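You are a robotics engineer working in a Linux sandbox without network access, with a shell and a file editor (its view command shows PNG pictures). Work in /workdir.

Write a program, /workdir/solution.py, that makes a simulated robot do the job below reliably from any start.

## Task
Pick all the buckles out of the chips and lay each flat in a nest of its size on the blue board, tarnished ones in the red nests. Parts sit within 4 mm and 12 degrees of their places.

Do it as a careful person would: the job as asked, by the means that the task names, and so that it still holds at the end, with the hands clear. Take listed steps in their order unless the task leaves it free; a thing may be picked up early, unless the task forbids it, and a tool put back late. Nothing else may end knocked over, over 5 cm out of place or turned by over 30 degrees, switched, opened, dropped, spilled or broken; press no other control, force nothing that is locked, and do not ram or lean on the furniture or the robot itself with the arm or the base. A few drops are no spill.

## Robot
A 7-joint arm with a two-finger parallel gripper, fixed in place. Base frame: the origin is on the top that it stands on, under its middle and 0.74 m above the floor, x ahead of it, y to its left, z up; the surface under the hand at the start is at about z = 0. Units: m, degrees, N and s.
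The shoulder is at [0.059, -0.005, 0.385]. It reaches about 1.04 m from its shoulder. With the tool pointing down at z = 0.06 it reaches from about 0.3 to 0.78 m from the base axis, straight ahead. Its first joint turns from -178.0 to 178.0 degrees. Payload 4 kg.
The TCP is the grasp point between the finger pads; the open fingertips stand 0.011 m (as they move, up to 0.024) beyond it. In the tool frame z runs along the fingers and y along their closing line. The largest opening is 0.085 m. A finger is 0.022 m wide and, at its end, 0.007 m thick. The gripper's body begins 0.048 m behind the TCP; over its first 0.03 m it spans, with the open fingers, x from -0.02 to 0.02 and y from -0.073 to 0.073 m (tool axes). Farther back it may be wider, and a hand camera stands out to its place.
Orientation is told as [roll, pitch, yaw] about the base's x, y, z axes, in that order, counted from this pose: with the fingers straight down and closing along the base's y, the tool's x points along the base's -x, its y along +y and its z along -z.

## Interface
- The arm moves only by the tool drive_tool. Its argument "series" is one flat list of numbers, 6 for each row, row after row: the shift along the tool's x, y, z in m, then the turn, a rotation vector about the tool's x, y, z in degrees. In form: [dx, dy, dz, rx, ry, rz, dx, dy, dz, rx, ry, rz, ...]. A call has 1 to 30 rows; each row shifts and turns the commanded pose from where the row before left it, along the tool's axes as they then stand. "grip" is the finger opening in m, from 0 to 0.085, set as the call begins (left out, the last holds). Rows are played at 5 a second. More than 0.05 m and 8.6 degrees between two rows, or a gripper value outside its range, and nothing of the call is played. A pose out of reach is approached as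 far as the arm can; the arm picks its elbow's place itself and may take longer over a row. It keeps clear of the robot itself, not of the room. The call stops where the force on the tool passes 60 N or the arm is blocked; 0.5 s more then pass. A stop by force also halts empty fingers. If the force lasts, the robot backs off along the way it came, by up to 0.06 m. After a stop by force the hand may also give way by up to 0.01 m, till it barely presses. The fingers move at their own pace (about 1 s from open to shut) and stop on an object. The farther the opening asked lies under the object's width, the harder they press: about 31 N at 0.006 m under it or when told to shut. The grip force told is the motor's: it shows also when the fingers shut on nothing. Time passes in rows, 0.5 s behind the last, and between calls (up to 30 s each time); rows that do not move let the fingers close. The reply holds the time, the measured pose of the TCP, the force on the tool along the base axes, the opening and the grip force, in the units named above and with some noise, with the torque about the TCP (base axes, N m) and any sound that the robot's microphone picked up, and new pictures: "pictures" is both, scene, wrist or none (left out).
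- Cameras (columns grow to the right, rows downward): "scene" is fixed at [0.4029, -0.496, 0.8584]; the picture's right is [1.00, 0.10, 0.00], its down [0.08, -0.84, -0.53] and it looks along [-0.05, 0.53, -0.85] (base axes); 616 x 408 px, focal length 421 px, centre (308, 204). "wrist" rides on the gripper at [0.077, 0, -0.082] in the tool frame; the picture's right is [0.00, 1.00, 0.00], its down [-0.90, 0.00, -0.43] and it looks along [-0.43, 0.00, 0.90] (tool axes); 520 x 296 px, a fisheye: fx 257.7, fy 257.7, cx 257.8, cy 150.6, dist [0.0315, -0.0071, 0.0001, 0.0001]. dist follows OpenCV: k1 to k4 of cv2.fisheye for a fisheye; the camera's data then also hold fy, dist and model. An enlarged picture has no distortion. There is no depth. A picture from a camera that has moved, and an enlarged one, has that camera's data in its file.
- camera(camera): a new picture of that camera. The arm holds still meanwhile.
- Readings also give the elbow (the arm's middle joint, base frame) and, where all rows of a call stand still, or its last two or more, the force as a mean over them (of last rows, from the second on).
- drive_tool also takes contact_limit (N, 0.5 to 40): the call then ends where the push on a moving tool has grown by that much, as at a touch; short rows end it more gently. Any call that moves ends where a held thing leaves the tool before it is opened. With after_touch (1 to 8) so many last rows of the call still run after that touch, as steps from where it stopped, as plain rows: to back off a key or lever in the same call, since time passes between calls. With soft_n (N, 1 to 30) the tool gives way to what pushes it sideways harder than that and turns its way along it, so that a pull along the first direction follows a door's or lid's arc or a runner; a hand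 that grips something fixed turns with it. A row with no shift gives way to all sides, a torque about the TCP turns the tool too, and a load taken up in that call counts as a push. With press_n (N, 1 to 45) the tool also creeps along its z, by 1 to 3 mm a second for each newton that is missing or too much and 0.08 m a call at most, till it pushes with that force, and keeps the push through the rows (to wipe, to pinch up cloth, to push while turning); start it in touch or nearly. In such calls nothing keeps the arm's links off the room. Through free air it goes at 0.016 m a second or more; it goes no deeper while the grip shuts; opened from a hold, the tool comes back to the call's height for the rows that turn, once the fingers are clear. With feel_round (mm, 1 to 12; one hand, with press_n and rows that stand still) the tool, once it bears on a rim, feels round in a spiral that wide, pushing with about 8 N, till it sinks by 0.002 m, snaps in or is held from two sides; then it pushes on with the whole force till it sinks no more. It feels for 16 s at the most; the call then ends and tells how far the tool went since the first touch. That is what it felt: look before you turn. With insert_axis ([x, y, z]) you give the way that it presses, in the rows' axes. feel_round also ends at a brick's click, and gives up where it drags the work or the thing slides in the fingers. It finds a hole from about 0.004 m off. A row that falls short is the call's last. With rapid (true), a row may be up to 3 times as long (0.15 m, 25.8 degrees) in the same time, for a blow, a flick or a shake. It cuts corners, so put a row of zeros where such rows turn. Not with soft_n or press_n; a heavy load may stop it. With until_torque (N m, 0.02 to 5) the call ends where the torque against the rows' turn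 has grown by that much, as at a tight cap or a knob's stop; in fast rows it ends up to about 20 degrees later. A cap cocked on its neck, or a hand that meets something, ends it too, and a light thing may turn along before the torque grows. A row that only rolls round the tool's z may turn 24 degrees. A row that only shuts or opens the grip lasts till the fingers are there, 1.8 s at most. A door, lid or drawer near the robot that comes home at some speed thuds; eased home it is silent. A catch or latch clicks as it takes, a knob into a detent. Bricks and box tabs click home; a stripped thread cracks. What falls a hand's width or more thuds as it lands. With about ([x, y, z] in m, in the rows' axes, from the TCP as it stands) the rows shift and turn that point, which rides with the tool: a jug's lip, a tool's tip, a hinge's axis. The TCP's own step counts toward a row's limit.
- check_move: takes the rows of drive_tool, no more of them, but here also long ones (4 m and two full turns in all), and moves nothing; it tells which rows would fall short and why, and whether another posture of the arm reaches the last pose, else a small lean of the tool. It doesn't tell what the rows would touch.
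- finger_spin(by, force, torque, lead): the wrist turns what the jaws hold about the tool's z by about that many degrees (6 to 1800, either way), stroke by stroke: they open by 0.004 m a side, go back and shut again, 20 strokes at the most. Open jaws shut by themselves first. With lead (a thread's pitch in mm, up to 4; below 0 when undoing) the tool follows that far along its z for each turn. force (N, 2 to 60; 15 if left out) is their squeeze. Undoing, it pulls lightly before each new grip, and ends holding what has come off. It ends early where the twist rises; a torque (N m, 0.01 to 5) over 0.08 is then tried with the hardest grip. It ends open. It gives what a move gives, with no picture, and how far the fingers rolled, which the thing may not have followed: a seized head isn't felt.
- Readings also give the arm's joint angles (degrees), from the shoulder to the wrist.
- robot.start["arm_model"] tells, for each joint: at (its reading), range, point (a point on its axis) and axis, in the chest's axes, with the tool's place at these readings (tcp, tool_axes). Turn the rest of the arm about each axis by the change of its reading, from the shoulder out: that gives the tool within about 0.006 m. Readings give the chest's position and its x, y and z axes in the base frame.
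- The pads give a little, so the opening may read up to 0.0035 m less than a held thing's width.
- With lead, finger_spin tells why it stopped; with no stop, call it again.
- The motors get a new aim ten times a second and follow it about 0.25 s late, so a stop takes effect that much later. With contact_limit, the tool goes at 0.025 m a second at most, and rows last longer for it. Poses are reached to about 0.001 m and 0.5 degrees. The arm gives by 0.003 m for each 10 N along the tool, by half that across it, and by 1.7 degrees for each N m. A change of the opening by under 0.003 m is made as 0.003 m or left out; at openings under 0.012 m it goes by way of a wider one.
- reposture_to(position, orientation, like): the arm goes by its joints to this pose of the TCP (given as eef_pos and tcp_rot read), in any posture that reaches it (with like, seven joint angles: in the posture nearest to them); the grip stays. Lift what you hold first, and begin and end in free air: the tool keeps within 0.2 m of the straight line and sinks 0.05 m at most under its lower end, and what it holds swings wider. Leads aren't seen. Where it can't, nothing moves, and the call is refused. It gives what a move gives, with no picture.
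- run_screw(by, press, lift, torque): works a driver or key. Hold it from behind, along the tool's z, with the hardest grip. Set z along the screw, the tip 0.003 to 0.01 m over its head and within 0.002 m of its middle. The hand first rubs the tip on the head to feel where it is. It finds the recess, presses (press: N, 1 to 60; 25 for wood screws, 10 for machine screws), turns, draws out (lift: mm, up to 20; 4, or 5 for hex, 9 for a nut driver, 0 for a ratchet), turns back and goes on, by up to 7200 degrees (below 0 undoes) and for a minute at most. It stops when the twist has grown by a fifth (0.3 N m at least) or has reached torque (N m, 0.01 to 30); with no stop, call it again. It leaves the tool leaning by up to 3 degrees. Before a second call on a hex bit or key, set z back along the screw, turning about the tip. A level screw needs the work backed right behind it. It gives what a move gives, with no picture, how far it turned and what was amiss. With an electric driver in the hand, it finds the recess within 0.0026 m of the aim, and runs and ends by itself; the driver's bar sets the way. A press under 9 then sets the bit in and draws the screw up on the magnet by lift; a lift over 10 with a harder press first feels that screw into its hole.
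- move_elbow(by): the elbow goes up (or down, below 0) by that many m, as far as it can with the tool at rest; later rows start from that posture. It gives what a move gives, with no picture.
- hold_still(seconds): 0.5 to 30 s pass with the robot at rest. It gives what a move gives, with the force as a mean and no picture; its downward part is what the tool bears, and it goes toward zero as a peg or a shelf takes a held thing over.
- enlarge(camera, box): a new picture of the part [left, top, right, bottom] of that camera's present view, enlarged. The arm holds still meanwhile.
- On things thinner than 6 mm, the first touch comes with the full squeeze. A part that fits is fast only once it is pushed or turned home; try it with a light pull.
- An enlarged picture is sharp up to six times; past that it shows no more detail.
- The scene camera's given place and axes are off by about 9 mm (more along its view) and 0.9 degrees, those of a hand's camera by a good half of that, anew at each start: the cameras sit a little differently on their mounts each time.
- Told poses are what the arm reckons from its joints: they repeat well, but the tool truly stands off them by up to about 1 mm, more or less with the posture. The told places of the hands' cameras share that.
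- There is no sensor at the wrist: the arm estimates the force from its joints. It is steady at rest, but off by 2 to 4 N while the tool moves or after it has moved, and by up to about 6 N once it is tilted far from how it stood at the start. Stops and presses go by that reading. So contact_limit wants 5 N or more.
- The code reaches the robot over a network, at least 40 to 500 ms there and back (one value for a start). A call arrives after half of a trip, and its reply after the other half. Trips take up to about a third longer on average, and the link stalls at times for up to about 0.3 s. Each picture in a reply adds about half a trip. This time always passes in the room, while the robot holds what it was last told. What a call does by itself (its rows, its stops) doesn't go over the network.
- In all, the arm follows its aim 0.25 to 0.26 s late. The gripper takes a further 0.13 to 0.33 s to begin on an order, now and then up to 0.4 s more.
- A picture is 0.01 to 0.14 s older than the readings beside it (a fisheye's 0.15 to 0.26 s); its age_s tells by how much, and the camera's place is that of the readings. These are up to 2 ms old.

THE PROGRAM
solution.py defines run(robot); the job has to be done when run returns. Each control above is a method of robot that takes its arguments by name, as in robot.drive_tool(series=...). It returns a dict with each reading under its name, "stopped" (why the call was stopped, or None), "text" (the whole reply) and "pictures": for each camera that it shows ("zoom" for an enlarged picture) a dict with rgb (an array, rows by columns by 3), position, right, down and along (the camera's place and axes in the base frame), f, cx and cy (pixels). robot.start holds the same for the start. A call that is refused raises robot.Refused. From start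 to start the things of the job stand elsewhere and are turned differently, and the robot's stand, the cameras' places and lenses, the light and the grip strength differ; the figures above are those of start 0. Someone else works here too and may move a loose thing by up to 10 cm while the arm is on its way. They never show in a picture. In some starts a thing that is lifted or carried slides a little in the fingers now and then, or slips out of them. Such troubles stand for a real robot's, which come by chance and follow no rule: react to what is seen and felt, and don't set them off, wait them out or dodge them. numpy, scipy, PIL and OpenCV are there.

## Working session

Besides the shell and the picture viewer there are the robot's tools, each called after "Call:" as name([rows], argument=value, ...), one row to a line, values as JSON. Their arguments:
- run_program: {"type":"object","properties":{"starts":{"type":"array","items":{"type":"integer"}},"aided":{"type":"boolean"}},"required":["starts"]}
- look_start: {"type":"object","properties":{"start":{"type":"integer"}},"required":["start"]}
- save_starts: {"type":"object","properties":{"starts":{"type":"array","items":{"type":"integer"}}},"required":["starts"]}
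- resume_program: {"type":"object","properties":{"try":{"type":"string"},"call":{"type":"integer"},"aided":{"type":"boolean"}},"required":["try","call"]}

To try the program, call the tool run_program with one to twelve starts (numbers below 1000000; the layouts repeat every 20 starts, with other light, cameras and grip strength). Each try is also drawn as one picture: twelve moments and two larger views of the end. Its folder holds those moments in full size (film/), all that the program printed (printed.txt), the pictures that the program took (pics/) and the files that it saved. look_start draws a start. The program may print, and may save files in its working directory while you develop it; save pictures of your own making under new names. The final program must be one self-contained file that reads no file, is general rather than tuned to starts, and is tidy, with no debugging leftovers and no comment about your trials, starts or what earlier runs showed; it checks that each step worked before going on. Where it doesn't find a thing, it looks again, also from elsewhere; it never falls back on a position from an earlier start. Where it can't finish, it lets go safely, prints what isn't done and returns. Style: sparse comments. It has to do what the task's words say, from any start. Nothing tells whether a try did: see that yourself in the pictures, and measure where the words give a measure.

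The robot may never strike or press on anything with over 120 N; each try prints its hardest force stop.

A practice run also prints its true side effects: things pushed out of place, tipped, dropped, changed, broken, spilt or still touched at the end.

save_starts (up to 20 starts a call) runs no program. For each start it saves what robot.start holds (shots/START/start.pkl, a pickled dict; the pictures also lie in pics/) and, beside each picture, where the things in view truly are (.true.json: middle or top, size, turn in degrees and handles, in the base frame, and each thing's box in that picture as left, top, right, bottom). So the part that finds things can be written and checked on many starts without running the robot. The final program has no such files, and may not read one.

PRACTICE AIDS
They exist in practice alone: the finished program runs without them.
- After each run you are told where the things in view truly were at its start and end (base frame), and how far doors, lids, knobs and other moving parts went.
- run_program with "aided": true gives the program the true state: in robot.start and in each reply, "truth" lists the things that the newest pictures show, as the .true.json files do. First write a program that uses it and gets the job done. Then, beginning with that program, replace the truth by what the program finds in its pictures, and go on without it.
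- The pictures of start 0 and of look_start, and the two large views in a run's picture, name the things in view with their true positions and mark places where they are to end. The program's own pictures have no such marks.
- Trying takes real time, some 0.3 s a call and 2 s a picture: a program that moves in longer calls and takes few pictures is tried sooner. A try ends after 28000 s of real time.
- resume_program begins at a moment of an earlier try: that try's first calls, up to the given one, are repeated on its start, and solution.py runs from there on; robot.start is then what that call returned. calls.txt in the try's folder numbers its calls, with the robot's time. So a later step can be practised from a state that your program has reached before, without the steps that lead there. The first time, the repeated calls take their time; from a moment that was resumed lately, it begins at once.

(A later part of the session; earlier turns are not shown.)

```bash
cd /workdir && cat src/d_kit.py src/b_robot.py
```

```text
# ---------------------------------------------------------------- board and tray

SIZES = {'small': np.array([28.0, 33.0, 4.0]) * MM, 'medium': np.array([35.0, 41.3, 5.0]) * MM,
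         'large': np.array([45.0, 53.1, 6.0]) * MM}
BOARD_HALF = np.array([0.1495, 0.129])
BOARD_TOP, SEAT, REST, WALL_TOP = 0.0114, 0.0163, 0.018, 0.0242
OVER_WALL = WALL_TOP + 0.7 * MM
BOARD_FITTINGS = [box((-0.06, 0.06), (-0.132, -0.127), (0, 0.013))] + [
    box((s * 0.135, s * 0.15), (t * 0.114, t * 0.129), (0.01, 0.017)) for s in (-1, 1) for t in (-1, 1)]
NEST_PITCH = 0.0722
NEST_ROWS = [('small', -0.09395), ('small', -0.04197), ('medium', 0.01615), ('large', 0.0865)]
RELIEF_CELLS = 1240
BOARD_CONTRAST = 0.02
TRAY_HALF, TRAY_RIM, TRAY_FLOOR, CHIP_TOP = np.array([0.1825, 0.139]), 0.036, 0.004, 0.018


class Nest:
    def __init__(self, size, x, y, red):
        self.size, self.red = size, red
        self.place = np.array([x, y, 0.0])
        self.seat = Pose(self.place + (REST + SIZES[size][2] / 2) * UP)
        self.kind = 'tarnished' if red else size
        self.buckle, self.tries, self.grips = None, 0, None
        width, length, _ = SIZES[size] / 2
        outer, end, gap, pad = width + 4.37 * MM, length + 4.45 * MM, 0.55 * length, width - 3.25 * MM
        self.half = np.array([outer, end])
        top, stub, wall, bevel = 2.15 * MM, 3.76 * MM, 3.47 * MM, WALL_TOP - 3.3 * MM
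        self.boxes = [box((-pad, pad), (-length, length), (0, SEAT))]
        lines = []
        for s in (-1, 1):
            self.boxes += [box((-outer, outer), (s * end, s * (end - top)), (0, WALL_TOP)),
                           box((-outer, outer), (s * end, s * (end - wall)), (0, bevel))]
            for y, z, half in ((end, WALL_TOP, outer), (end - top, WALL_TOP, pad), (end, BOARD_TOP, outer),
                               (end - wall, SEAT, pad)):
                lines.append(((-0.9 * half, s * y, z), (0.9 * half, s * y, z), 8))
            lines.append(((s * pad, -gap, SEAT), (s * pad, gap, SEAT), 8))
            for t in (-1, 1):
                self.boxes += [box((t * outer, t * (outer - top)), (s * gap, s * end), (0, WALL_TOP)),
                               box((t * outer, t * (outer - stub)), (s * gap, s * end), (0, bevel))]
                for x, z in ((outer, WALL_TOP), (outer - top, WALL_TOP), (outer - stub, BOARD_TOP), (outer, BOARD_TOP)):
                    lines.append(((t * x, s * (gap + MM), z), (t * x, s * (end - 4.5 * MM), z), 4))
                lines.append(((t * (outer - 0.6 * MM), s * gap, WALL_TOP), (t * (outer - 1.4 * MM), s * gap, WALL_TOP), 2))
        self.boxes = [b + self.place for b in self.boxes]
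        self.points = np.vstack([np.linspace(a, b, n) for a, b, n in lines]) + self.place
        self.tangents = np.vstack([[unit(np.subtract(b, a))] * n for a, b, n in lines])


class Board:
    """The board's x runs along its rows of nests, its y from the small nests to the large."""

    def __init__(self, pose):
        self.pose = pose
        self.nests = [Nest(size, (column - 1.5) * NEST_PITCH, y, row == 0 and column >= 2)
                      for row, (size, y) in enumerate(NEST_ROWS) for column in range(4)]
        self.relief = np.zeros((RELIEF_CELLS, RELIEF_CELLS), np.float32)
        for corners in [np.array([(*-BOARD_HALF, 0), (*BOARD_HALF, BOARD_TOP)])] + [b for n in self.nests for b in n.boxes]:
            (x0, y0), (x1, y1) = self.cells(corners + [[-0.4 * MM], [0.4 * MM]])
            self.relief[x0:x1 + 1, y0:y1 + 1] = np.maximum(self.relief[x0:x1 + 1, y0:y1 + 1], corners[1, 2])

    @staticmethod
    def cells(local):
        return np.clip(local[:, :2] / (0.25 * MM) + RELIEF_CELLS / 2, 0, RELIEF_CELLS - 1).astype(int)

    def height(self, points):
        return self.relief[tuple(self.cells(self.pose.local(points)).T)]

    @classmethod
    def find(cls, views):
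        grid = floor_grid((0.2, 0), 0.7, 0.005, SEAT)
        blue, seen = colour_map(views, 'blue', grid)
        red = colour_map(views, 'red', grid)[0]
        red_nests = [n for n in cls(Pose()).nests if n.red]

        def pattern(x, y):
            beyond = np.maximum(abs(x) - BOARD_HALF[0], abs(y) - BOARD_HALF[1])
            nests = sum((abs(x - n.place[0]) < n.half[0]) & (abs(y - n.place[1]) < n.half[1]) for n in red_nests)
            return (beyond < 0) * (1.0 - nests) - 2.0 * ((beyond > 0) & (beyond < 0.02)), 8.0 * nests

        score, pose = best_placement(grid, [(blue - 0.3) * seen / 0.7, red], pattern, 0.23)
        note('board', round(score, 2), pose.p.round(3), round(pose.yaw))  # DEV
        return cls(pose) if score > 0.3 else None

    def edges(self, view, nests, pose=None):
        """The points and tangents of those nests that the picture shows, in the board's frame."""
        pose = pose or self.pose
        eye, points, tangents = pose.local(view.pose.p), [], []
        for nest in nests:
            near = [n for n in self.nests if apart(n.place, nest.place) < 0.071]
            seen = ~hidden(eye, nest.points, [b for n in near for b in n.boxes])
            points.append(nest.points[seen])
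            tangents.append(nest.tangents[seen])
        points, tangents = np.vstack(points), np.vstack(tangents)
        plain = cv2.erode(view.colour('board'), np.ones((5, 5)))
        seen = view.shows(pose(points)) & (view.sample(plain, view.project(pose(points))) > 0.9)
        return points[seen], tangents[seen]

    def align(self, view, nests, reach):
        """The shift along the board that lays these nests best on the picture's edges, or None."""
        points, tangents = self.edges(view, nests)
        if len(points) < 40:
            return None
        shifts = floor_grid((0, 0), reach, max(reach / 35, 0.25 * MM), 0).reshape(-1, 3)
        _, normals = view.outline(self.pose(points), tangents @ self.pose.R.T)
        strength = view.edge_strength(view.project(self.pose(points + shifts[:, None])), normals)
        return shifts[(strength ** 2 / (strength ** 2 + BOARD_CONTRAST ** 2)).mean(1).argmax()]

    def refine(self, view, nests, pose, spread, reaches):
        points, tangents = self.edges(view, nests, pose)
        camera = view.pose

        def model(x):
            moved = pose.nudged(x)
            return [(view, camera, moved(points), tangents @ moved.R.T)]

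        return pose.nudged(fit_edges(model, np.zeros(6), spread, reaches, BOARD_CONTRAST))

    def seen_in(self, view, point):
        """The board's pose as this picture shows it near the point."""
        nests = [n for n in self.nests if apart(self.pose(n.place), point) < 0.1]
        return self.refine(view, nests, self.pose, [0.7 * MM, 0.7 * MM, 0.4 * MM, 1e-4, 1e-4, 0.002],
                           np.array([0.8, 0.6, 0.5]) * MM)

    def sighting(self, view, reach):
        """Points of the board and where the picture shows them, or None."""
        shifts = [(nest.place + SEAT * UP, self.align(view, [nest], reach)) for nest in self.nests]
        shifts = [(place, shift) for place, shift in shifts if shift is not None]
        if len(shifts) < 4:
            return None
        places, shifts = map(np.array, zip(*shifts))
        pixels = view.project(self.pose(places + shifts))
        spread = np.array([0.02, 0.02, 0.01, 0.01, 0.01, 0.04])
        fit = least_squares(lambda x: np.r_[(view.project(self.pose.nudged(x)(places)) - pixels).ravel(), x / spread],
                            np.r_[np.median(shifts, axis=0), 0, 0, 0], x_scale=spread, loss='soft_l1')
        pose = self.refine(view, self.nests, self.pose.nudged(fit.x), spread, np.array([1.5, 1, 1, 0.7, 0.7]) * MM)
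        points, tangents = self.edges(view, self.nests, pose)
        support = edge_support(view, pose(points), tangents @ pose.R.T, BOARD_CONTRAST).mean()
        note('  board view', len(places), len(points), support.round(2), pose.p.round(4), round(pose.yaw, 2), round(pose.tilt, 2))  # DEV
        return (view, points[::5], view.project(pose(points[::5]))) if support > 0.45 else None

    def calibrate(self, views, mount):
        """Fits the board's pose and the camera's mount to pictures from several sides."""
        for reach in (0.024, 0.005):
            sightings = [s for s in (self.sighting(view, reach) for view in views) if s]
            if len(sightings) < 3:
                return False

            def misses(x):
                pose = self.pose.nudged([x[6], x[7], 0, 0, 0, x[8]])
                return [(view.project(pose(points), view.told.nudged(x)) - pixels) / view.f
                        * np.linalg.norm(pose(points.mean(0)) - view.told.p) for view, points, pixels in sightings]

            def residuals(x):
                return np.concatenate([np.r_[m.mean(0) / (0.5 * MM), (m - m.mean(0)).ravel() / (0.1 * MM * len(m) ** 0.5)]
                                       for m in misses(x)] + [x[:3] / 0.004, x[3:6] / 0.006])

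            x = least_squares(residuals, np.r_[mount, 0, 0, 0], x_scale=0.01).x
            worst = max(np.linalg.norm(m, axis=1).mean() for m in misses(x))
            note('calibrated', (x[:3] / MM).round(2), np.degrees(x[3:6]).round(2), 'miss', [(np.linalg.norm(m, axis=1).mean() / MM).round(2) for m in misses(x)])  # DEV
            mount[:] = x[:6]
            self.pose = self.pose.nudged([x[6], x[7], 0, 0, 0, x[8]])
        note('board at', self.pose.p.round(4), round(self.pose.yaw, 2))  # DEV
        return worst < 1.5 * MM


class Tray:
    """The tray's x runs along its length, its y away from the robot."""

    def __init__(self, pose):
        self.pose = pose if pose.R[:, 1] @ pose.p > 0 else pose @ Pose(R=about('z', 180))

    @classmethod
    def find(cls, views):
        grid = floor_grid((0.3, 0), 0.65, 0.004, 0.01)
        chips, seen = colour_map(views, 'chip', grid)
        chips += colour_map(views, 'red', grid)[0]
        heap = np.minimum(cv2.GaussianBlur(cv2.morphologyEx(chips, cv2.MORPH_CLOSE, np.ones((7, 7))), (0, 0), 1) / 0.2, 1)

        def pattern(x, y):
            beyond = np.maximum(abs(x) - TRAY_HALF[0], abs(y) - TRAY_HALF[1])
            return [1.0 * (beyond < -0.01) - 2.0 * ((beyond > 0.005) & (beyond < 0.035))]

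        score, pose = best_placement(grid, [(heap - 0.3) * seen / 0.7], pattern, 0.28)
        note('tray', round(score, 2), pose.p.round(3), round(pose.yaw))  # DEV
        return cls(pose) if score > 0.3 else None

    def align(self, views, steps):
        points, normals = rounded(TRAY_HALF[0], -TRAY_HALF[1], TRAY_HALF[1], 0.012, 0.012, 0.01)
        points, normals = np.c_[points, np.full(len(points), TRAY_RIM)], np.c_[normals, np.zeros(len(points))]
        for step in steps:
            tries = [self.pose.nudged(np.array([x, y, 0, 0, 0, 4 * yaw]) * step)
                     for x, y, yaw in itertools.product(range(-3, 4), range(-3, 4), range(-2, 3))]
            self.pose = best_outline(tries, points, -step * normals, views)
        note('tray aligned', self.pose.p.round(4), round(self.pose.yaw, 1))  # DEV

    def gains(self, views):
        """The factors on red, green and blue that make the tray's floor grey."""
        floor = self.pose(floor_grid((0, 0), 0.11, 0.002, 0.005).reshape(-1, 3))
        colours = np.vstack([view.sample(view.rgb, view.project(floor[view.shows(floor)])) for view in views])
        high, low = colours.max(1), colours.min(1)
        grey = colours[(low > 0.75 * high) & (low > 40) & (high < 235)]
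        return np.median(grey.mean(1, keepdims=True) / grey, axis=0) if len(grey) > 100 else np.ones(3)

    def holds(self, point, margin=0.0):
        return (np.abs(self.pose.local(point)[..., :2]) < TRAY_HALF - margin).all(-1)


class Sheet:
    """The leaning card behind the board; its frame lies at the middle of its lower edge, z up its face."""

    def __init__(self, board):
        self.foot = board.pose @ Pose((0.14, 0.168, 0))
        self.half = 0.33

    @property
    def pose(self):
        return self.foot @ Pose(R=about('x', -21))

    def align(self, views):
        self.half = 0.212
        lean = about('x', -21)
        lower = [((x, 0, 0), (0, 0, 1)) for x in np.linspace(-0.2, 0.2, 40)]
        sides = [((s * self.half, 0, z), (-s, 0, 0)) for s in (-1, 1) for z in np.linspace(0.01, 0.16, 20)]
        points, inward = (np.array(part) @ lean.T for part in zip(*lower, *sides))
        for step, count in ((0.005, 22), (0.002, 5)):
            tries = [self.foot.nudged(np.array([x, y, 0, 0, 0, 5 * yaw]) * step)
                     for x, y, yaw in itertools.product(range(-count, count + 1), range(-5, 6), range(-3, 4))]
            self.foot = best_outline(tries, points, 0.004 * inward, views)

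    def gap(self, points):
        x, y, z = self.pose.local(points).T
        outside = np.array([abs(x) - self.half, -y, z - 0.305])
        return np.linalg.norm(np.maximum(outside, 0), axis=0) + np.minimum(outside.max(0), 0)


class Room:
    """What is known of the things that the hand has to keep clear of."""

    def __init__(self):
        self.board = self.tray = self.sheet = None

    def ground(self, points):
        """The height of the table, tray or board under the points."""
        tray = np.where(self.tray.holds(points, 0.011), TRAY_FLOOR, TRAY_RIM * self.tray.holds(points, -0.002))
        return np.maximum(tray, self.board.height(points))

    def rise(self, points):
        """How far the points have to rise to be above the ground."""
        return (self.ground(points) - points[:, 2]).max()

    def gap(self, points):
        gap = np.minimum(base_gap(points), points[:, 2])
        if self.tray:
            beyond = (np.abs(self.tray.pose.local(points)[:, :2]) - TRAY_HALF).max(1)
            gap = np.minimum.reduce([gap, np.maximum(np.abs(beyond + 0.004) - 0.004, points[:, 2] - TRAY_RIM),
                                     np.maximum(beyond, points[:, 2] - CHIP_TOP - 0.008)])
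        if self.board:
            local = self.board.pose.local(points)
            gap = np.minimum.reduce([gap, box_gap(local, box((-0.14, 0.14), (-0.12, 0.12), (0, WALL_TOP))),
                                     box_gap(local, np.array([(*-BOARD_HALF, 0), (*BOARD_HALF, BOARD_TOP)])),
                                     self.sheet.gap(points), 0.355 - local[:, 1], local[:, 0] + 0.35])
        return gap

    def body_gap(self, tool, opening):
        """The room round all of the hand but the fingers, which only have to keep off the robot."""
        hand = Hand.at(opening)
        return min((self.gap(tool(hand.body)) - hand.radii).min(), base_gap(tool(hand.fingers)).min())

    def clearance(self, tool, opening, load=np.zeros((0, 3))):
        return min(self.body_gap(tool, opening), self.gap(tool(np.vstack([Hand.at(opening).fingers, load]))).min())

    def admits(self, tool, *openings):
        return within_reach(tool) and all(self.body_gap(tool, opening) > 2.2 * MM for opening in openings)


# ---------------------------------------------------------------- the robot's own shape

SHOULDER = np.array([0.06, 0.0, 0.385])
UPPER_ARM, FOREARM, WRIST_TO_TCP = 0.421, 0.314, 0.31
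BASE_PLATE = box((-0.08, 0.12), (-0.13, 0.22), (0.0685, 0.10))
BASE_POSTS = [((0.0, 0.0), 0.115, 0.0, 0.07), ((0.06, 0.0), 0.06, 0.1, 0.45),
              ((-0.058, 0.175), 0.034, 0.1, 1.2), ((-0.058, 0.175), 0.045, 0.1, 0.108)]
CAMERA = Pose((0.0768, 0.0, -0.0814), about('y', -25.5) @ about('z', 90))
WIDE_OPEN = 0.085
PAD = 0.011


def fingertip(opening):
    """How far the fingertips stand beyond the TCP."""
    return 0.011 + 0.05715 * (np.sqrt(1 - (opening / 0.1143 - 0.0924) ** 2) - 0.759)


def hand_boxes(opening):
    tip, inner, links = fingertip(opening), opening / 2, 0.052 + opening / 4
    boxes = [box((-PAD, PAD), (s * inner, s * (inner + 0.0075)), (tip - 0.038, tip)) for s in (-1, 1)]
    boxes += [box((-0.0135, 0.0135), (s * inner, s * (inner + 0.02)), (-0.04, tip - 0.036)) for s in (-1, 1)]
    return boxes + [box((-0.0175, 0.0175), (-links, links), (-0.057, -0.036)),
                    box((-0.0195, 0.0195), (-links, links), (-0.10, -0.057)),
                    box((-0.035, 0.035), (-0.035, 0.035), (-0.16, -0.10)),
                    box((0.058, 0.096), (-0.016, 0.016), (-0.10, -0.066)),
                    box((0.03, 0.08), (-0.05, 0.05), (-0.165, -0.14)),
                    box((-0.052, -0.033), (-0.017, 0.017), (-0.117, -0.08))]


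class Hand:
    """The hand and wrist as points with radii, in the tool frame."""
    shapes = {}

    def __init__(self, opening):
        boxes = hand_boxes(opening)
        self.fingers = np.vstack([box_points(b, 0.004) for b in boxes[:2]])
        ends = np.vstack([box_points(b, 1.5 * MM) for b in boxes[:2]])
        self.tips = ends[ends[:, 2] > fingertip(opening) - 0.013]
        self.soles = ends[ends[:, 2] > fingertip(opening) - 1e-6][::3]
        body = np.vstack([box_points(b, 0.008) for b in boxes[2:]])
        wrist = [(0, 0, z) for z in np.arange(-0.19, -0.33, -0.02)]
        self.body = np.vstack([body, wrist])
        self.radii = np.r_[np.zeros(len(body)), np.full(len(wrist), 0.048)]

    @classmethod
    def at(cls, opening):
        key = round(opening / MM)
        if key not in cls.shapes:
            cls.shapes[key] = cls(key * MM)
        return cls.shapes[key]


def wrist_of(tool):
    return tool.p - WRIST_TO_TCP * tool.R[:, 2]


def high_elbow(tool):
    """The highest place of the elbow, from the shoulder."""
    arm = wrist_of(tool) - SHOULDER
    span = np.linalg.norm(arm)
    along = min((UPPER_ARM ** 2 - FOREARM ** 2 + span ** 2) / (2 * span), UPPER_ARM)
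    return unit(arm) * along + unit(UP - arm * arm[2] / span ** 2) * np.sqrt(UPPER_ARM ** 2 - along ** 2)


def within_reach(tool):
    """Whether the arm gets there without folding its wrist too far or tipping back over its shoulder."""
    arm, elbow = wrist_of(tool) - SHOULDER, high_elbow(tool)
    return (0.256 < np.linalg.norm(arm) < 0.715 and np.hypot(*arm[:2]) > 0.17 and elbow[:2] @ unit(arm[:2]) > 0.06
            and unit(arm - elbow) @ tool.R[:, 2] > np.cos(np.radians(108)))


def base_gap(points):
    gap = box_gap(points, BASE_PLATE)
    for centre, radius, bottom, top in BASE_POSTS:
        beside = np.linalg.norm(points[:, :2] - centre, axis=1) - radius
        gap = np.minimum(gap, np.maximum.reduce([beside, bottom - points[:, 2], points[:, 2] - top]))
    return gap


def lean_and_heading(R):
    lean = swing(-UP, R[:, 2])
    return lean, bearing(-(turn(-lean) @ R)[:, 0])


def azimuth(tool):
    return bearing(wrist_of(tool) - SHOULDER)


def winding(tool):
    """The hand's heading against the arm's; the last joint ends where it passes 0 or 360."""
    return (lean_and_heading(tool.R)[1] - azimuth(tool)) % 360


def between(a, b, step, degrees, twist=None):
    """Evenly spaced poses from a to b, the heading changing by twist on the way."""
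    (lean_a, heading_a), (lean_b, heading_b) = lean_and_heading(a.R), lean_and_heading(b.R)
    if twist is None:
        twist = wrap(heading_b - heading_a)
    angle = np.hypot(twist, np.degrees(np.linalg.norm(lean_b - lean_a))) * 1.05
    count = max(1, int(np.ceil(max(np.linalg.norm(b.p - a.p) / step, angle / degrees))))
    return [Pose(a.p + s * (b.p - a.p), turn(lean_a + s * (lean_b - lean_a)) @ aimed(heading_a + s * twist))
            for s in np.arange(1, count + 1) / count]


def way_between(a, b, step=0.035, degrees=8):
    """The poses from one stop to another, each given as a pose and its winding."""
    return between(a[0], b[0], step, degrees, b[1] - a[1] + wrap(azimuth(b[0]) - azimuth(a[0])))


def stops_between(a, b, count, spread, random):
    """Stops drawn round the way from a to b, the smallest detours first."""
    leans, stops = [lean_and_heading(stop[0].R)[0] for stop in (a, b)], []
    for share in random.uniform(-0.3, 1.3, count):
        along, leaning, wound = np.clip(share + random.normal(0, (0, 0.3, 0.3)), 0, 1)
        place = a[0].p + along * (b[0].p - a[0].p) + spread * (random.normal(size=3) + 0.7 * UP)
        lean = turn((leans[0] + leaning * (leans[1] - leans[0])) * min(random.uniform(0, 1.5), 1))
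        wound = a[1] + wound * (b[1] - a[1])
        stops.append((Pose(place, lean @ aimed(wound + azimuth(Pose(place, lean @ DOWN)))), wound))
    return sorted(stops, key=lambda stop: effort(a, stop) + effort(stop, b))


def effort(a, b):
    return np.linalg.norm(np.r_[a[0].p - b[0].p, 0.3 * (a[0].R[:, 2] - b[0].R[:, 2]), (a[1] - b[1]) / 500])


def rows_along(start, path):
    steps = [a.inverse() @ b for a, b in zip([start] + path, path)]
    return [[float(x) for x in np.r_[s.p, np.degrees(turn_vector(s.R))]] for s in steps]
```

```bash
cd /workdir && cat src/a_geometry.py; cat build.py; cat t36.py; cat sub.py; ls
```

```text
"""Picks the buckles out of the chips and lays each in a nest of its size on the blue board."""
import contextlib
import copy
import itertools

import cv2
import numpy as np
from scipy import fft
from scipy.optimize import least_squares
from scipy.spatial.transform import Rotation

MM = 0.001
UP = np.array([0.0, 0.0, 1.0])
DOWN = np.diag([-1.0, 1.0, -1.0])


# ---------------------------------------------------------------- geometry

def turn(vector):
    return cv2.Rodrigues(np.asarray(vector, float))[0]


def turn_vector(R):
    return Rotation.from_matrix(R).as_rotvec()


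def about(axis, degrees):
    return turn(np.eye(3)['xyz'.index(axis)] * np.radians(degrees))


def unit(v):
    return v / (np.linalg.norm(v, axis=-1, keepdims=True) + 1e-12)


def bearing(v):
    return np.degrees(np.arctan2(v[1], v[0]))


def wrap(degrees):
    return (degrees + 180) % 360 - 180


def apart(a, b):
    return np.hypot(a[0] - b[0], a[1] - b[1])


def swing(a, b):
    """The rotation vector of the shortest turn from direction a to direction b."""
    axis = np.cross(a, b)
    return unit(axis) * np.arctan2(np.linalg.norm(axis), a @ b)


def aimed(heading, lean=0.0):
    """Tool axes with the camera looking along the heading and the wrist leaning that way."""
    return about('z', heading) @ DOWN @ about('y', lean)


class Pose:
    def __init__(self, p=(0, 0, 0), R=np.eye(3)):
        self.p, self.R = np.array(p, float), R

    def __matmul__(self, other):
        return Pose(self(other.p), self.R @ other.R)

    def __call__(self, points):
        return np.asarray(points) @ self.R.T + self.p

    def local(self, points):
        return (np.asarray(points) - self.p) @ self.R

    def inverse(self):
        return Pose(-self.p @ self.R, self.R.T)

    def shifted(self, by):
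        return Pose(self.p + by, self.R)

    def at_height(self, z):
        return Pose((self.p[0], self.p[1], z), self.R)

    def nudged(self, by):
        return self @ Pose(by[:3], turn(by[3:6]))

    @property
    def yaw(self):
        return bearing((turn(swing(self.R[:, 2], UP)) @ self.R)[:, 0])

    @property
    def tilt(self):
        return np.degrees(np.arccos(np.clip(self.R[2, 2], -1, 1)))


def box(xs, ys, zs):
    return np.sort([xs, ys, zs], axis=1).T


def box_gap(points, corners):
    d = np.maximum(corners[0] - points, points - corners[1])
    return np.linalg.norm(np.maximum(d, 0), axis=-1) + np.minimum(d.max(-1), 0)


def box_points(corners, step):
    axes = [np.linspace(a, b, 2 + int((b - a) / step)) for a, b in corners.T]
    grid = np.stack(np.meshgrid(*axes), -1).reshape(-1, 3)
    return grid[box_gap(grid, corners) > -1e-9]


def hidden(eye, points, boxes):
    """Which of the points lie behind one of the boxes."""
    slope = 1 / (eye - points + 1e-12)
    result = np.zeros(len(points), bool)
    for low, high in boxes:
        a, b = (low + 0.15 * MM - points) * slope, (high - 0.15 * MM - points) * slope
        enter, leave = np.minimum(a, b).max(1), np.maximum(a, b).min(1)
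        result |= (leave > enter) & (leave > 0) & (enter < 1)
    return result


def rounded(half_width, y0, y1, r0, r1, step):
    """Points round a rounded rectangle, with their outward normals."""
    corners = [(half_width - r1, y1 - r1, r1), (r1 - half_width, y1 - r1, r1),
               (r0 - half_width, y0 + r0, r0), (half_width - r0, y0 + r0, r0)]
    points, normals = [], []
    for i, (x, y, r) in enumerate(corners):
        count = max(1, round(r * np.pi / 2 / step))
        for angle in (i + (np.arange(count) + 0.5) / count) * np.pi / 2:
            normals.append(np.array([np.cos(angle), np.sin(angle)]))
            points.append((x, y) + r * normals[-1])
        normal = np.array([np.cos((i + 1) * np.pi / 2), np.sin((i + 1) * np.pi / 2)])
        x2, y2, r2 = corners[(i + 1) % 4]
        a, b = (x, y) + r * normal, (x2, y2) + r2 * normal
        count = round(np.linalg.norm(b - a) / step)
        for share in (np.arange(count) + 0.5) / max(count, 1):
            normals.append(normal)
            points.append(a + share * (b - a))
    return np.array(points), np.array(normals)


import sys, glob, re
DEV = '''
import time as _time
_LOG = []
def note(*a):
    if not _LOG: _LOG.extend([open('log.txt', 'w'), _time.time()])
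    _LOG[0].write('%4d ' % (_time.time() - _LOG[1]) + ' '.join(str(x) for x in a) + '\\n'); _LOG[0].flush()
    if _time.time() - _LOG[1] > LIMIT: raise KeyboardInterrupt
LIMIT = 3600
def truth(job, point, nest=None):
    things = [k for k in job.arm.shot.get('truth') or [] if apart(k['centre'], point) < 0.03]
    if not things: return ''
    k = min(things, key=lambda k: np.linalg.norm(k['centre'] - point))
    if nest: return f"| TRUE {((job.room.board.pose @ nest.seat).local(k['centre']) / MM).round(1)} yaw {wrap(k['yaw'] - job.room.board.pose.yaw):.0f} tilt {k['tilt']} z {k['foot_top_z']}"
    return f"| true {k['name'][:4]} {(np.array(k['centre']) / MM).round()} yaw {k['yaw']} tilt {k['tilt']}"
def robot_keys(arm): return set(arm.robot.start) | {'stopped', 'text', 'pictures', 'truth'}
_KEPT = []
def keep(job, tag, b, v):
    if tag == 'inspect' and len(b.guesses) < 7 and b.score > 0.5: return
    import pickle, os
    os.makedirs('views', exist_ok=True); _KEPT.append(0)
    pickle.dump(dict(tag=tag, t=int(_time.time() - _LOG[1]), size=b.size, pose=(b.pose.p, b.pose.R), guesses=[(g.p, g.R) for g in b.guesses], pic=dict(job.arm.shot['pictures']['zoom']), tool=(v.tool.p, v.tool.R), opening=v.opening, mount=v.mount.copy(), gains=job.arm.gains, truth=job.arm.shot.get('truth'), board=(job.room.board.pose.p, job.room.board.pose.R)), open('views/%03d.pkl' % len(_KEPT), 'wb'))
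np.set_printoptions(suppress=True, linewidth=200, legacy='1.25')
'''
TAIL = '''
_run = run
def run(robot):
    try: _run(robot)
    except KeyboardInterrupt: print('TIME LIMIT')
    except Exception:
        import traceback; open('error.txt', 'w').write(traceback.format_exc()); print('CRASH', traceback.format_exc().splitlines()[-1])
'''
parts = sorted(glob.glob('/workdir/src/[a-y]_*.py'))
text = ''.join(open(p).read() for p in parts)
mode = sys.argv[1] if len(sys.argv) > 1 else 'dev'
if mode == 'final':
    open('/workdir/solution.py', 'w').write(''.join(l for l in text.splitlines(True) if '# DEV' not in l))
else:
    open('/workdir/core.py', 'w').write(text + '\n\ndef note(*a): print(*a)\nnp.set_printoptions(suppress=True, linewidth=200, legacy="1.25")\n')
    if mode != 'core':
        open('/workdir/solution.py', 'w').write(text + DEV + (open(mode).read() if mode != 'dev' else '') + TAIL)
import json, types, os, importlib.util, sys
os.makedirs('/tmp/t36', exist_ok=True); os.chdir('/tmp/t36')
spec = importlib.util.spec_from_file_location('S', '/workdir/solution.py'); S = importlib.util.module_from_spec(spec); spec.loader.exec_module(S)
globals().update({k: v for k, v in vars(S).items() if not k.startswith('__')})
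import pickle
start = pickle.load(open('/workdir/shots/0/start.pkl', 'rb'))
class Refused(Exception): pass
class Robot:
    Refused = Refused
    def __init__(s): s.start = dict(start); s.pose = Pose(start['eef_pos'], DOWN); s.w = 0.085
    def reply(s, **k):
        e = Rotation.from_matrix(s.pose.R @ DOWN).as_euler('xyz', degrees=True)
        return dict(s.start, eef_pos=s.pose.p.tolist(), tcp_rot=e.tolist(), width=s.w, stopped=None, **k)
    def drive_tool(s, series, grip=None, **k):
        for r in np.reshape(series, (-1, 6)): s.pose = s.pose @ Pose(r[:3], turn(np.radians(r[3:])))
        if grip is not None: s.w = grip
        return s.reply()
    def check_move(s, series): return {}
    def move_elbow(s, by): return s.reply()
    def enlarge(s, camera, box):
        c = s.pose @ CAMERA
        return s.reply(pictures={'zoom': dict(rgb=np.random.randint(0, 255, (600, 600, 3)).astype(np.uint8), position=c.p, right=c.R[:, 0], down=c.R[:, 1], along=c.R[:, 2], f=900, cx=300, cy=450)})
job = Job(Robot()); room = job.room
room.board = Board(Pose((0.086, 0.266, 0))); room.sheet = Sheet(room.board); room.tray = Tray(room.board.pose @ Pose((0.37, 0.006, 0)))
room.sheet.half = 0.212; room.sheet.foot = room.board.pose @ Pose((0.17, 0.16, 0))
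for i in (0, 1):
    nest = room.board.nests[i]; b = Buckle('small', Pose()); b.expect(room.board.pose @ nest.seat, 0.004, 0.004); job.loose = [b]
    job.arm.travel(Pose((0.1, 0.33, 0.2), aimed(90)))
    print(job.shove(b, nest, resting(0.004)), len(b.guesses))
    job.handle(b); print(job.loose, b.misses)
b = Buckle('small', Pose((0.4, 0, 0.002))); print(job.check_side(b, []))
print(os.listdir('views'))
def sub(f,a,b,n=1):
    f='/workdir/src/'+{'a':'a_geometry','b':'b_robot','c':'c_view','d':'d_kit','e':'e_buckle','f':'f_arm','g':'g_grip','h':'h_job'}[f]+'.py'
    s=open(f).read(); assert a in s,(f,a); open(f,'w').write(s.replace(a,b,n))
ba0.py
build.py
cal.pkl
core.py
data.py
e1.py
e2.py
fitboard.py
fitbuckle.py
fp.py
head.py
keep_011.py
kin.py
lg.sh
lh.sh
lib.py
m.py
p1.py
pics
runs
rv.py
sh.py
shots
solution.py
src
src_011
src_014
src_016
src_018
src_020
start0
sub.py
t1.py
t10.py
t11.py
t12.py
t13.py
t14.py
t15.py
t16.py
t17.py
t18.py
t19.py
t2.py
t20.py
t21.py
t22.py
t23.py
t24.py
t25.py
t26.py
t27.py
t28.py
t29.py
t3.py
t30.py
t31.py
t32.py
t33.py
t34.py
t35.py
t36.py
t37.py
t38.py
t39.py
t4.py
t40.py
t41.py
t42.py
t5.py
t6.py
t7.py
t8.py
t9.py
tr.py
truemount.pkl
v
why.py
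x_chips.py
x_collect.py
x_exp.py
x_full.py
x_hard.py
x_tidy.py
```

```bash
cd /workdir && sed -n 268,284p src/h_job.py; cat x_hard.py x_full.py x_tidy.py; cat e2.py | head -80; cat lh.sh; cat t41.py; cat rv.py
```

```text
        if abs(arm.opening - grip.width) > 1.6 * MM:
            arm.grip(max(grip.width, arm.opening) + PLAY)
            buckle.misses += 1
            raise Setback('the fingers missed')
        hold, buckle.shoves, buckle.guesses = arm.pose.inverse() @ lying, 0, []
        self.loose.remove(buckle)
        arm.held, arm.held_width = buckle.at(Pose(hold.p * (1, 0, 1), hold.R)), arm.opening
        in_tray = room.tray.holds(lying.p)
        if in_tray and (buckle.misses or buckle.covered > 0.03
                        or tool(Hand.at(grip.width).soles)[:, 2].min() < CHIP_TOP - 0.5 * MM):
            arm.held.clean = False
        arm.back_out()
        if in_tray:
            if not arm.held.clean:
                self.shed()
            self.check_hold(0.15)
        return nest
LIMIT = 1900
def run(robot):
    job = Job(robot); job.find_kit(); room = job.room
    hard = [i for i in range(8) if nest_grips(room, room.board.nests[i]) and room.board.nests[i].grips[0][0] > 5]
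    keep = set(hard) | {i + 4 for i in hard if i < 4 and room.board.nests[i].grips[0][0] > 10}
    note('KEEP', keep)
    for i, nest in enumerate(room.board.nests):
        if i not in keep: nest.buckle = Buckle(nest.size, room.board.pose @ nest.seat)
    job.survey_tray()
    job.loose = [b for b in job.loose if b.score > 0.4 and job.open_nests(b.kind)]
    job.work()
    job.retire()
    print('open', [room.board.nests.index(n) for n in job.open_nests()])
LIMIT = 4500

def run(robot):
    job = Job(robot)
    arm = job.arm
    if 'wrist' not in robot.start['pictures'] or True:
        robot.start.setdefault('pictures', {}).update(robot.camera(camera='wrist')['pictures'])
        arm.reply = robot.hold_still(seconds=0.5)
    room = job.room
    room.board = Board(Pose((0.1777, 0.2692, 0), about('z', -45.05)))
    room.tray = Tray(room.board.pose @ Pose((0.372, 0.004, 0))); room.sheet = Sheet(room.board)
    arm.mount[:] = np.r_[np.array([-0.63,-1.9,-13.19])*MM, np.radians([-0.03,-0.16,0.18])]
    arm.grip(0.034)
    arm.move(arm.pose.shifted(0.012 * UP), 0.004)
    arm.move(arm.pose.shifted(0.06 * UP))
    print(job.tidy())
from sub import sub
sub('f', '''        self.reply = robot.start
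''', '''        self.reply = robot.start
        self.aim = self.pose
''')
sub('f', '''        rows = rows_along(self.pose, path) + [[0.0] * 6] * rest
''', '''        rows = rows_along(self.aim, path) + [[0.0] * 6] * rest
''')
sub('f', '''            stopped = self.reply['stopped'] or (''', '''            self.aim = self.pose if self.reply['stopped'] else [self.aim, *done][-1]
            stopped = self.reply['stopped'] or (''')
sub('f', ''''w', self.reply['width'], self.reply['grip_force'], (stopped or '')[:90])''', ''''w', self.reply['width'], self.reply['grip_force'], 'e', ((self.pose.p - self.aim.p) / MM).round(1), (stopped or '')[:140])''')
sub('f', "return self.follow(between(self.pose, goal, step, 6), **options)", "return self.follow(between(self.aim, goal, step, 6), **options)")
sub('f', "for a, b in zip([self.pose, *stops], stops)", "for a, b in zip([self.aim, *stops], stops)")
sub('f', "rows_along(self.pose, [path[i] for i in keep])", "rows_along(self.aim, [path[i] for i in keep])")
sub('f', "first, last = (self.pose, self.wound), (goal, end)", "first, last = (self.aim, self.wound), (goal, end)")
sub('f', '''                self.wound = 180
''', '''                self.aim, self.wound = self.pose, 180
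''')
#!/bin/bash
# lh.sh run from to [pattern]: key events
awk -v a=${2:-0} -v b=${3:-99999} '$1+0>=a && $1+0<=b' runs/$1/log.txt | grep "${4:-SETBACK\|  place \|shove\|by nest\|KEEP\|STRAIGHT\|final drop}" | sed 's/ tilt / t /g; s/ yaw / y /g; s/  */ /g; s/tarnished/tarn/g; s/ c 0.00//g; s/ b -\?0.0[0-2]//g; s/stopped in row/row/; s/\[ /[/g; s/ \]/]/g; s/\(\.[0-9][0-9][0-9]\)[0-9]*/\1/g; s/\. / /g; s/\.\]/]/g' | cut -c1-${W:-125}
from rv import *
import sys
ims=[];n=0
for run in sys.argv[1:]:
  L=open(f'runs/{run}/log.txt').read().splitlines()
  for r,v in views_in(run,70):
    c=aim(v,0.01); dist=np.linalg.norm(c-v.pose.p)
    if r.tray.holds(c,0.03) or v.opening<0.08: continue
    c[2]=0.017 if r.board.height(c[None])[0] else 0
    B=[]
    for l in L:
        if '  seen <' in l and abs(int(l.split()[0])-v.t)<25:
            k=num(l.split('seen')[1]); z=l.split('<')[1].split()[0].replace('tarnished','small'); B.append(Buckle(z,Pose(np.array(k[:3])*MM,about('z',k[3]))))
        if 'by nest' in l and int(l.split()[0])<v.t+25:
            k=num(l.split('by nest')[1]); nest=min(r.board.nests,key=lambda n:apart(n.place,np.array(k[:2])*MM))
            if abs(k[3])<3: B.append(Buckle(nest.size,r.board.pose@nest.seat))
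    half=min(0.9*dist*260/v.f,0.14); n+=1
    T=strays(v,r,c,half,B)
    if T:
        im=v.rgb.copy()
        for p,l in T: cv2.polylines(im,[v.project(p([(-l/2,0,0),(l/2,0,0)])).astype(np.int32)],False,(255,255,0),3); cv2.circle(im,tuple(v.project(p.p).astype(int).tolist()),40,(255,255,0),2)
        cv2.putText(im,f'{run[-2:]} {v.t}',(5,40),0,1.3,(255,255,0),3); ims.append(im)
print(n,len(ims)); save('v/a.png',grid(ims[::max(1,-(-len(ims)//40))],8,(200,200)))
"""views of a run, rebuilt from its pictures and log"""
import json,glob,re
from data import *
num=lambda s:[float(x) for x in re.findall(r'-?\d+\.?\d*(?:e-?\d+)?',s)]
def room_in(run):
    L=open(f'runs/{run}/log.txt').read().splitlines(); g=lambda k:num([l for l in L if k in l][-1].split(k)[1])
    r=Room(); b=g('board at'); r.board=Board(Pose(b[:3],about('z',b[3]))); t=g('tray aligned'); r.tray=Tray(Pose(t[:3],about('z',t[3])))
    s=g(' sheet '); r.sheet=Sheet(r.board); r.sheet.half=0.212; r.sheet.foot=r.board.pose@Pose(s[:3],about('z',s[3]))
    c=g('calibrated'); return r,np.r_[np.array(c[:3])*MM,np.radians(c[3:6])],L
def views_in(run,t0=0,t1=1e9,want=lambda v:True):
    r,mount,L=room_in(run); T=[]
    for l in L:
        if '    at [' in l:
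            n=num(l.split(' at ')[1]); T.append((int(l.split()[0]),Pose(n[:3],Rotation.from_euler('xyz',n[3:6],degrees=True).as_matrix()@DOWN),num(l.split(' w ')[1])[0]))
    C=np.array([t[1](CAMERA.p) for t in T]); at=0; gains=None
    W=[]
    for f in sorted(glob.glob(f'runs/{run}/pics/*_wrist.json'))[1:4]:
        p=json.load(open(f)); p['rgb']=cv2.imread(f[:-4]+'png')[:,:,::-1]; W.append(View(p))
    gains=r.tray.gains(W)
    for f in sorted(glob.glob(f'runs/{run}/pics/*_zoom.json'),key=lambda f:int(f.split('/')[-1].split('_')[0])):
        p=json.load(open(f)); d=np.linalg.norm(C[at:]-p['position'],axis=1); k=np.nonzero(d<0.002)[0]
        if not len(k): continue
        at+=k[0]
        if not t0<=T[at][0]<=t1: continue
        p['rgb']=cv2.imread(f[:-4]+'png')[:,:,::-1]; v=View(p,T[at][1],T[at][2],mount,gains); v.t=T[at][0]; v.name=f.split('/')[-1][:-5]
        if want(v): yield r,v
def aim(v,z): e=v.pose.p; a=v.pose.R[:,2]; return e+a*(z-e[2])/a[2]
```

View /workdir/start0/pics/000_scene.png

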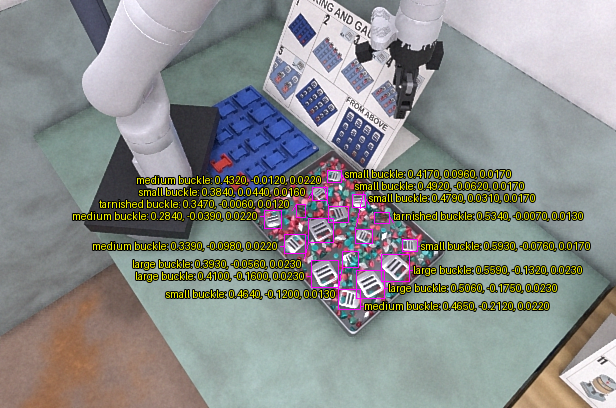

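```bash
cd /workdir && for s in 80 81 83 86 89 97 96 82; do echo == $s; grep -A1 "  closed" runs/020_start$s/log.txt | grep closed | awk '{d=$3-$5; if (d>1.6||d<-1.6) printf "[%s: %s/%s h%s] ", $1,$3,$5,$7; else if ($7>1.0) printf "ok(h%s) ", $7}'; echo; done
```

```text
== 80
ok(h3.6) [2578: 18.5/28.0 h1.1] [2616: 21.3/28.0 h10.5] [2635: 22.0/28.0 h11.3] [2654: 21.3/28.0 h9.0] [2670: 21.5/28.0 h9.9] [2686: 21.5/28.0 h9.2] [2702: 21.3/28.0 h10.8] [2720: 22.0/28.0 h8.7] [2736: 21.5/28.0 h9.8] [2755: 21.3/28.0 h10.0] [2780: 21.5/28.0 h10.3] [2796: 21.5/28.0 h10.2] [2815: 21.5/28.0 h9.9] [2835: 22.0/28.0 h11.0] [2857: 21.5/28.0 h10.3] 
== 81
ok(h1.2) [1861: 28.1/33.2 h6.0] [2068: 27.3/33.2 h4.5] 
== 83
ok(h3.7) ok(h1.4) ok(h3.3) 
== 86
[1916: 26.4/33.2 h3.1] [2495: 21.6/28.0 h12.2] [2523: 20.8/28.0 h11.1] [2542: 21.1/28.0 h10.5] [2563: 21.6/28.0 h12.4] [2607: 21.1/28.0 h12.5] [2651: 22.4/28.0 h11.1] [2692: 21.6/28.0 h11.3] [2730: 21.6/28.0 h11.9] [2771: 22.1/28.0 h13.1] [2807: 22.4/28.0 h11.1] [2838: 21.1/28.0 h11.2] [2862: 22.1/28.0 h11.0] [2906: 21.6/28.0 h13.0] [2944: 20.8/28.0 h11.1] [2976: 21.1/28.0 h12.0] [3129: 23.2/28.0 h12.2] [3154: 22.4/28.0 h11.4] [3176: 22.4/28.0 h11.5] [3209: 22.1/28.0 h12.0] [3233: 21.6/28.0 h10.4] [3255: 21.1/28.0 h10.3] [3280: 22.1/28.0 h6.5] [3304: 22.1/28.0 h9.8] [3321: 21.1/28.0 h10.5] [3398: 22.1/28.0 h10.9] [3419: 22.4/28.0 h10.8] [3442: 21.1/28.0 h10.6] [3464: 21.6/28.0 h10.6] [3492: 22.1/28.0 h9.1] [3514: 21.6/28.0 h11.5] [3564: 22.1/28.0 h10.3] [3588: 22.1/28.0 h10.8] [3609: 21.6/28.0 h9.8] [3631: 22.1/28.0 h10.5] 
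== 89
ok(h1.1) 
== 97
ok(h1.7) [1492: 20.1/28.0 h2.0] [1760: 21.8/28.0 h3.8] [1786: 22.1/28.0 h1.3] ok(h4.2) ok(h1.2) [2619: 23.1/28.0 h1.6] [2962: 22.4/28.0 h6.6] [2980: 21.8/28.0 h10.2] [2998: 21.8/28.0 h9.6] [3015: 22.1/28.0 h8.7] [3032: 22.1/28.0 h10.3] [3049: 21.1/28.0 h9.8] [3104: 21.8/28.0 h8.5] [3120: 21.8/28.0 h8.3] [3139: 21.1/28.0 h10.9] [3157: 21.8/28.0 h10.5] [3172: 21.8/28.0 h10.6] [3190: 21.8/28.0 h8.2] [3235: 21.8/28.0 h8.3] [3249: 21.8/28.0 h8.4] [3268: 21.8/28.0 h10.3] [3286: 21.8/28.0 h11.8] [3651: 22.1/28.0 h9.4] [3667: 22.1/28.0 h9.8] [3687: 21.8/28.0 h9.5] [3703: 20.7/28.0 h10.5] [3721: 21.1/28.0 h10.7] [3738: 22.1/28.0 h10.0] [3755: 22.1/28.0 h8.9] [3770: 22.4/28.0 h6.7] [3787: 22.8/28.0 h6.5] [3803: 20.7/28.0 h11.1] [3820: 21.1/28.0 h12.4] [3836: 22.4/28.0 h8.7] [3853: 21.8/28.0 h9.2] [3870: 22.4/28.0 h6.5] [3889: 21.1/28.0 h12.6] [3906: 22.1/28.0 h9.6] 
== 96
ok(h1.1) [1435: 20.8/28.0 h1.5] ok(h2.8) 
== 82
[1257: 39.6/33.2 h0.0] [1287: 38.4/33.2 h0.3] ok(h1.1) [1955: 21.1/28.0 h0.3] 
```

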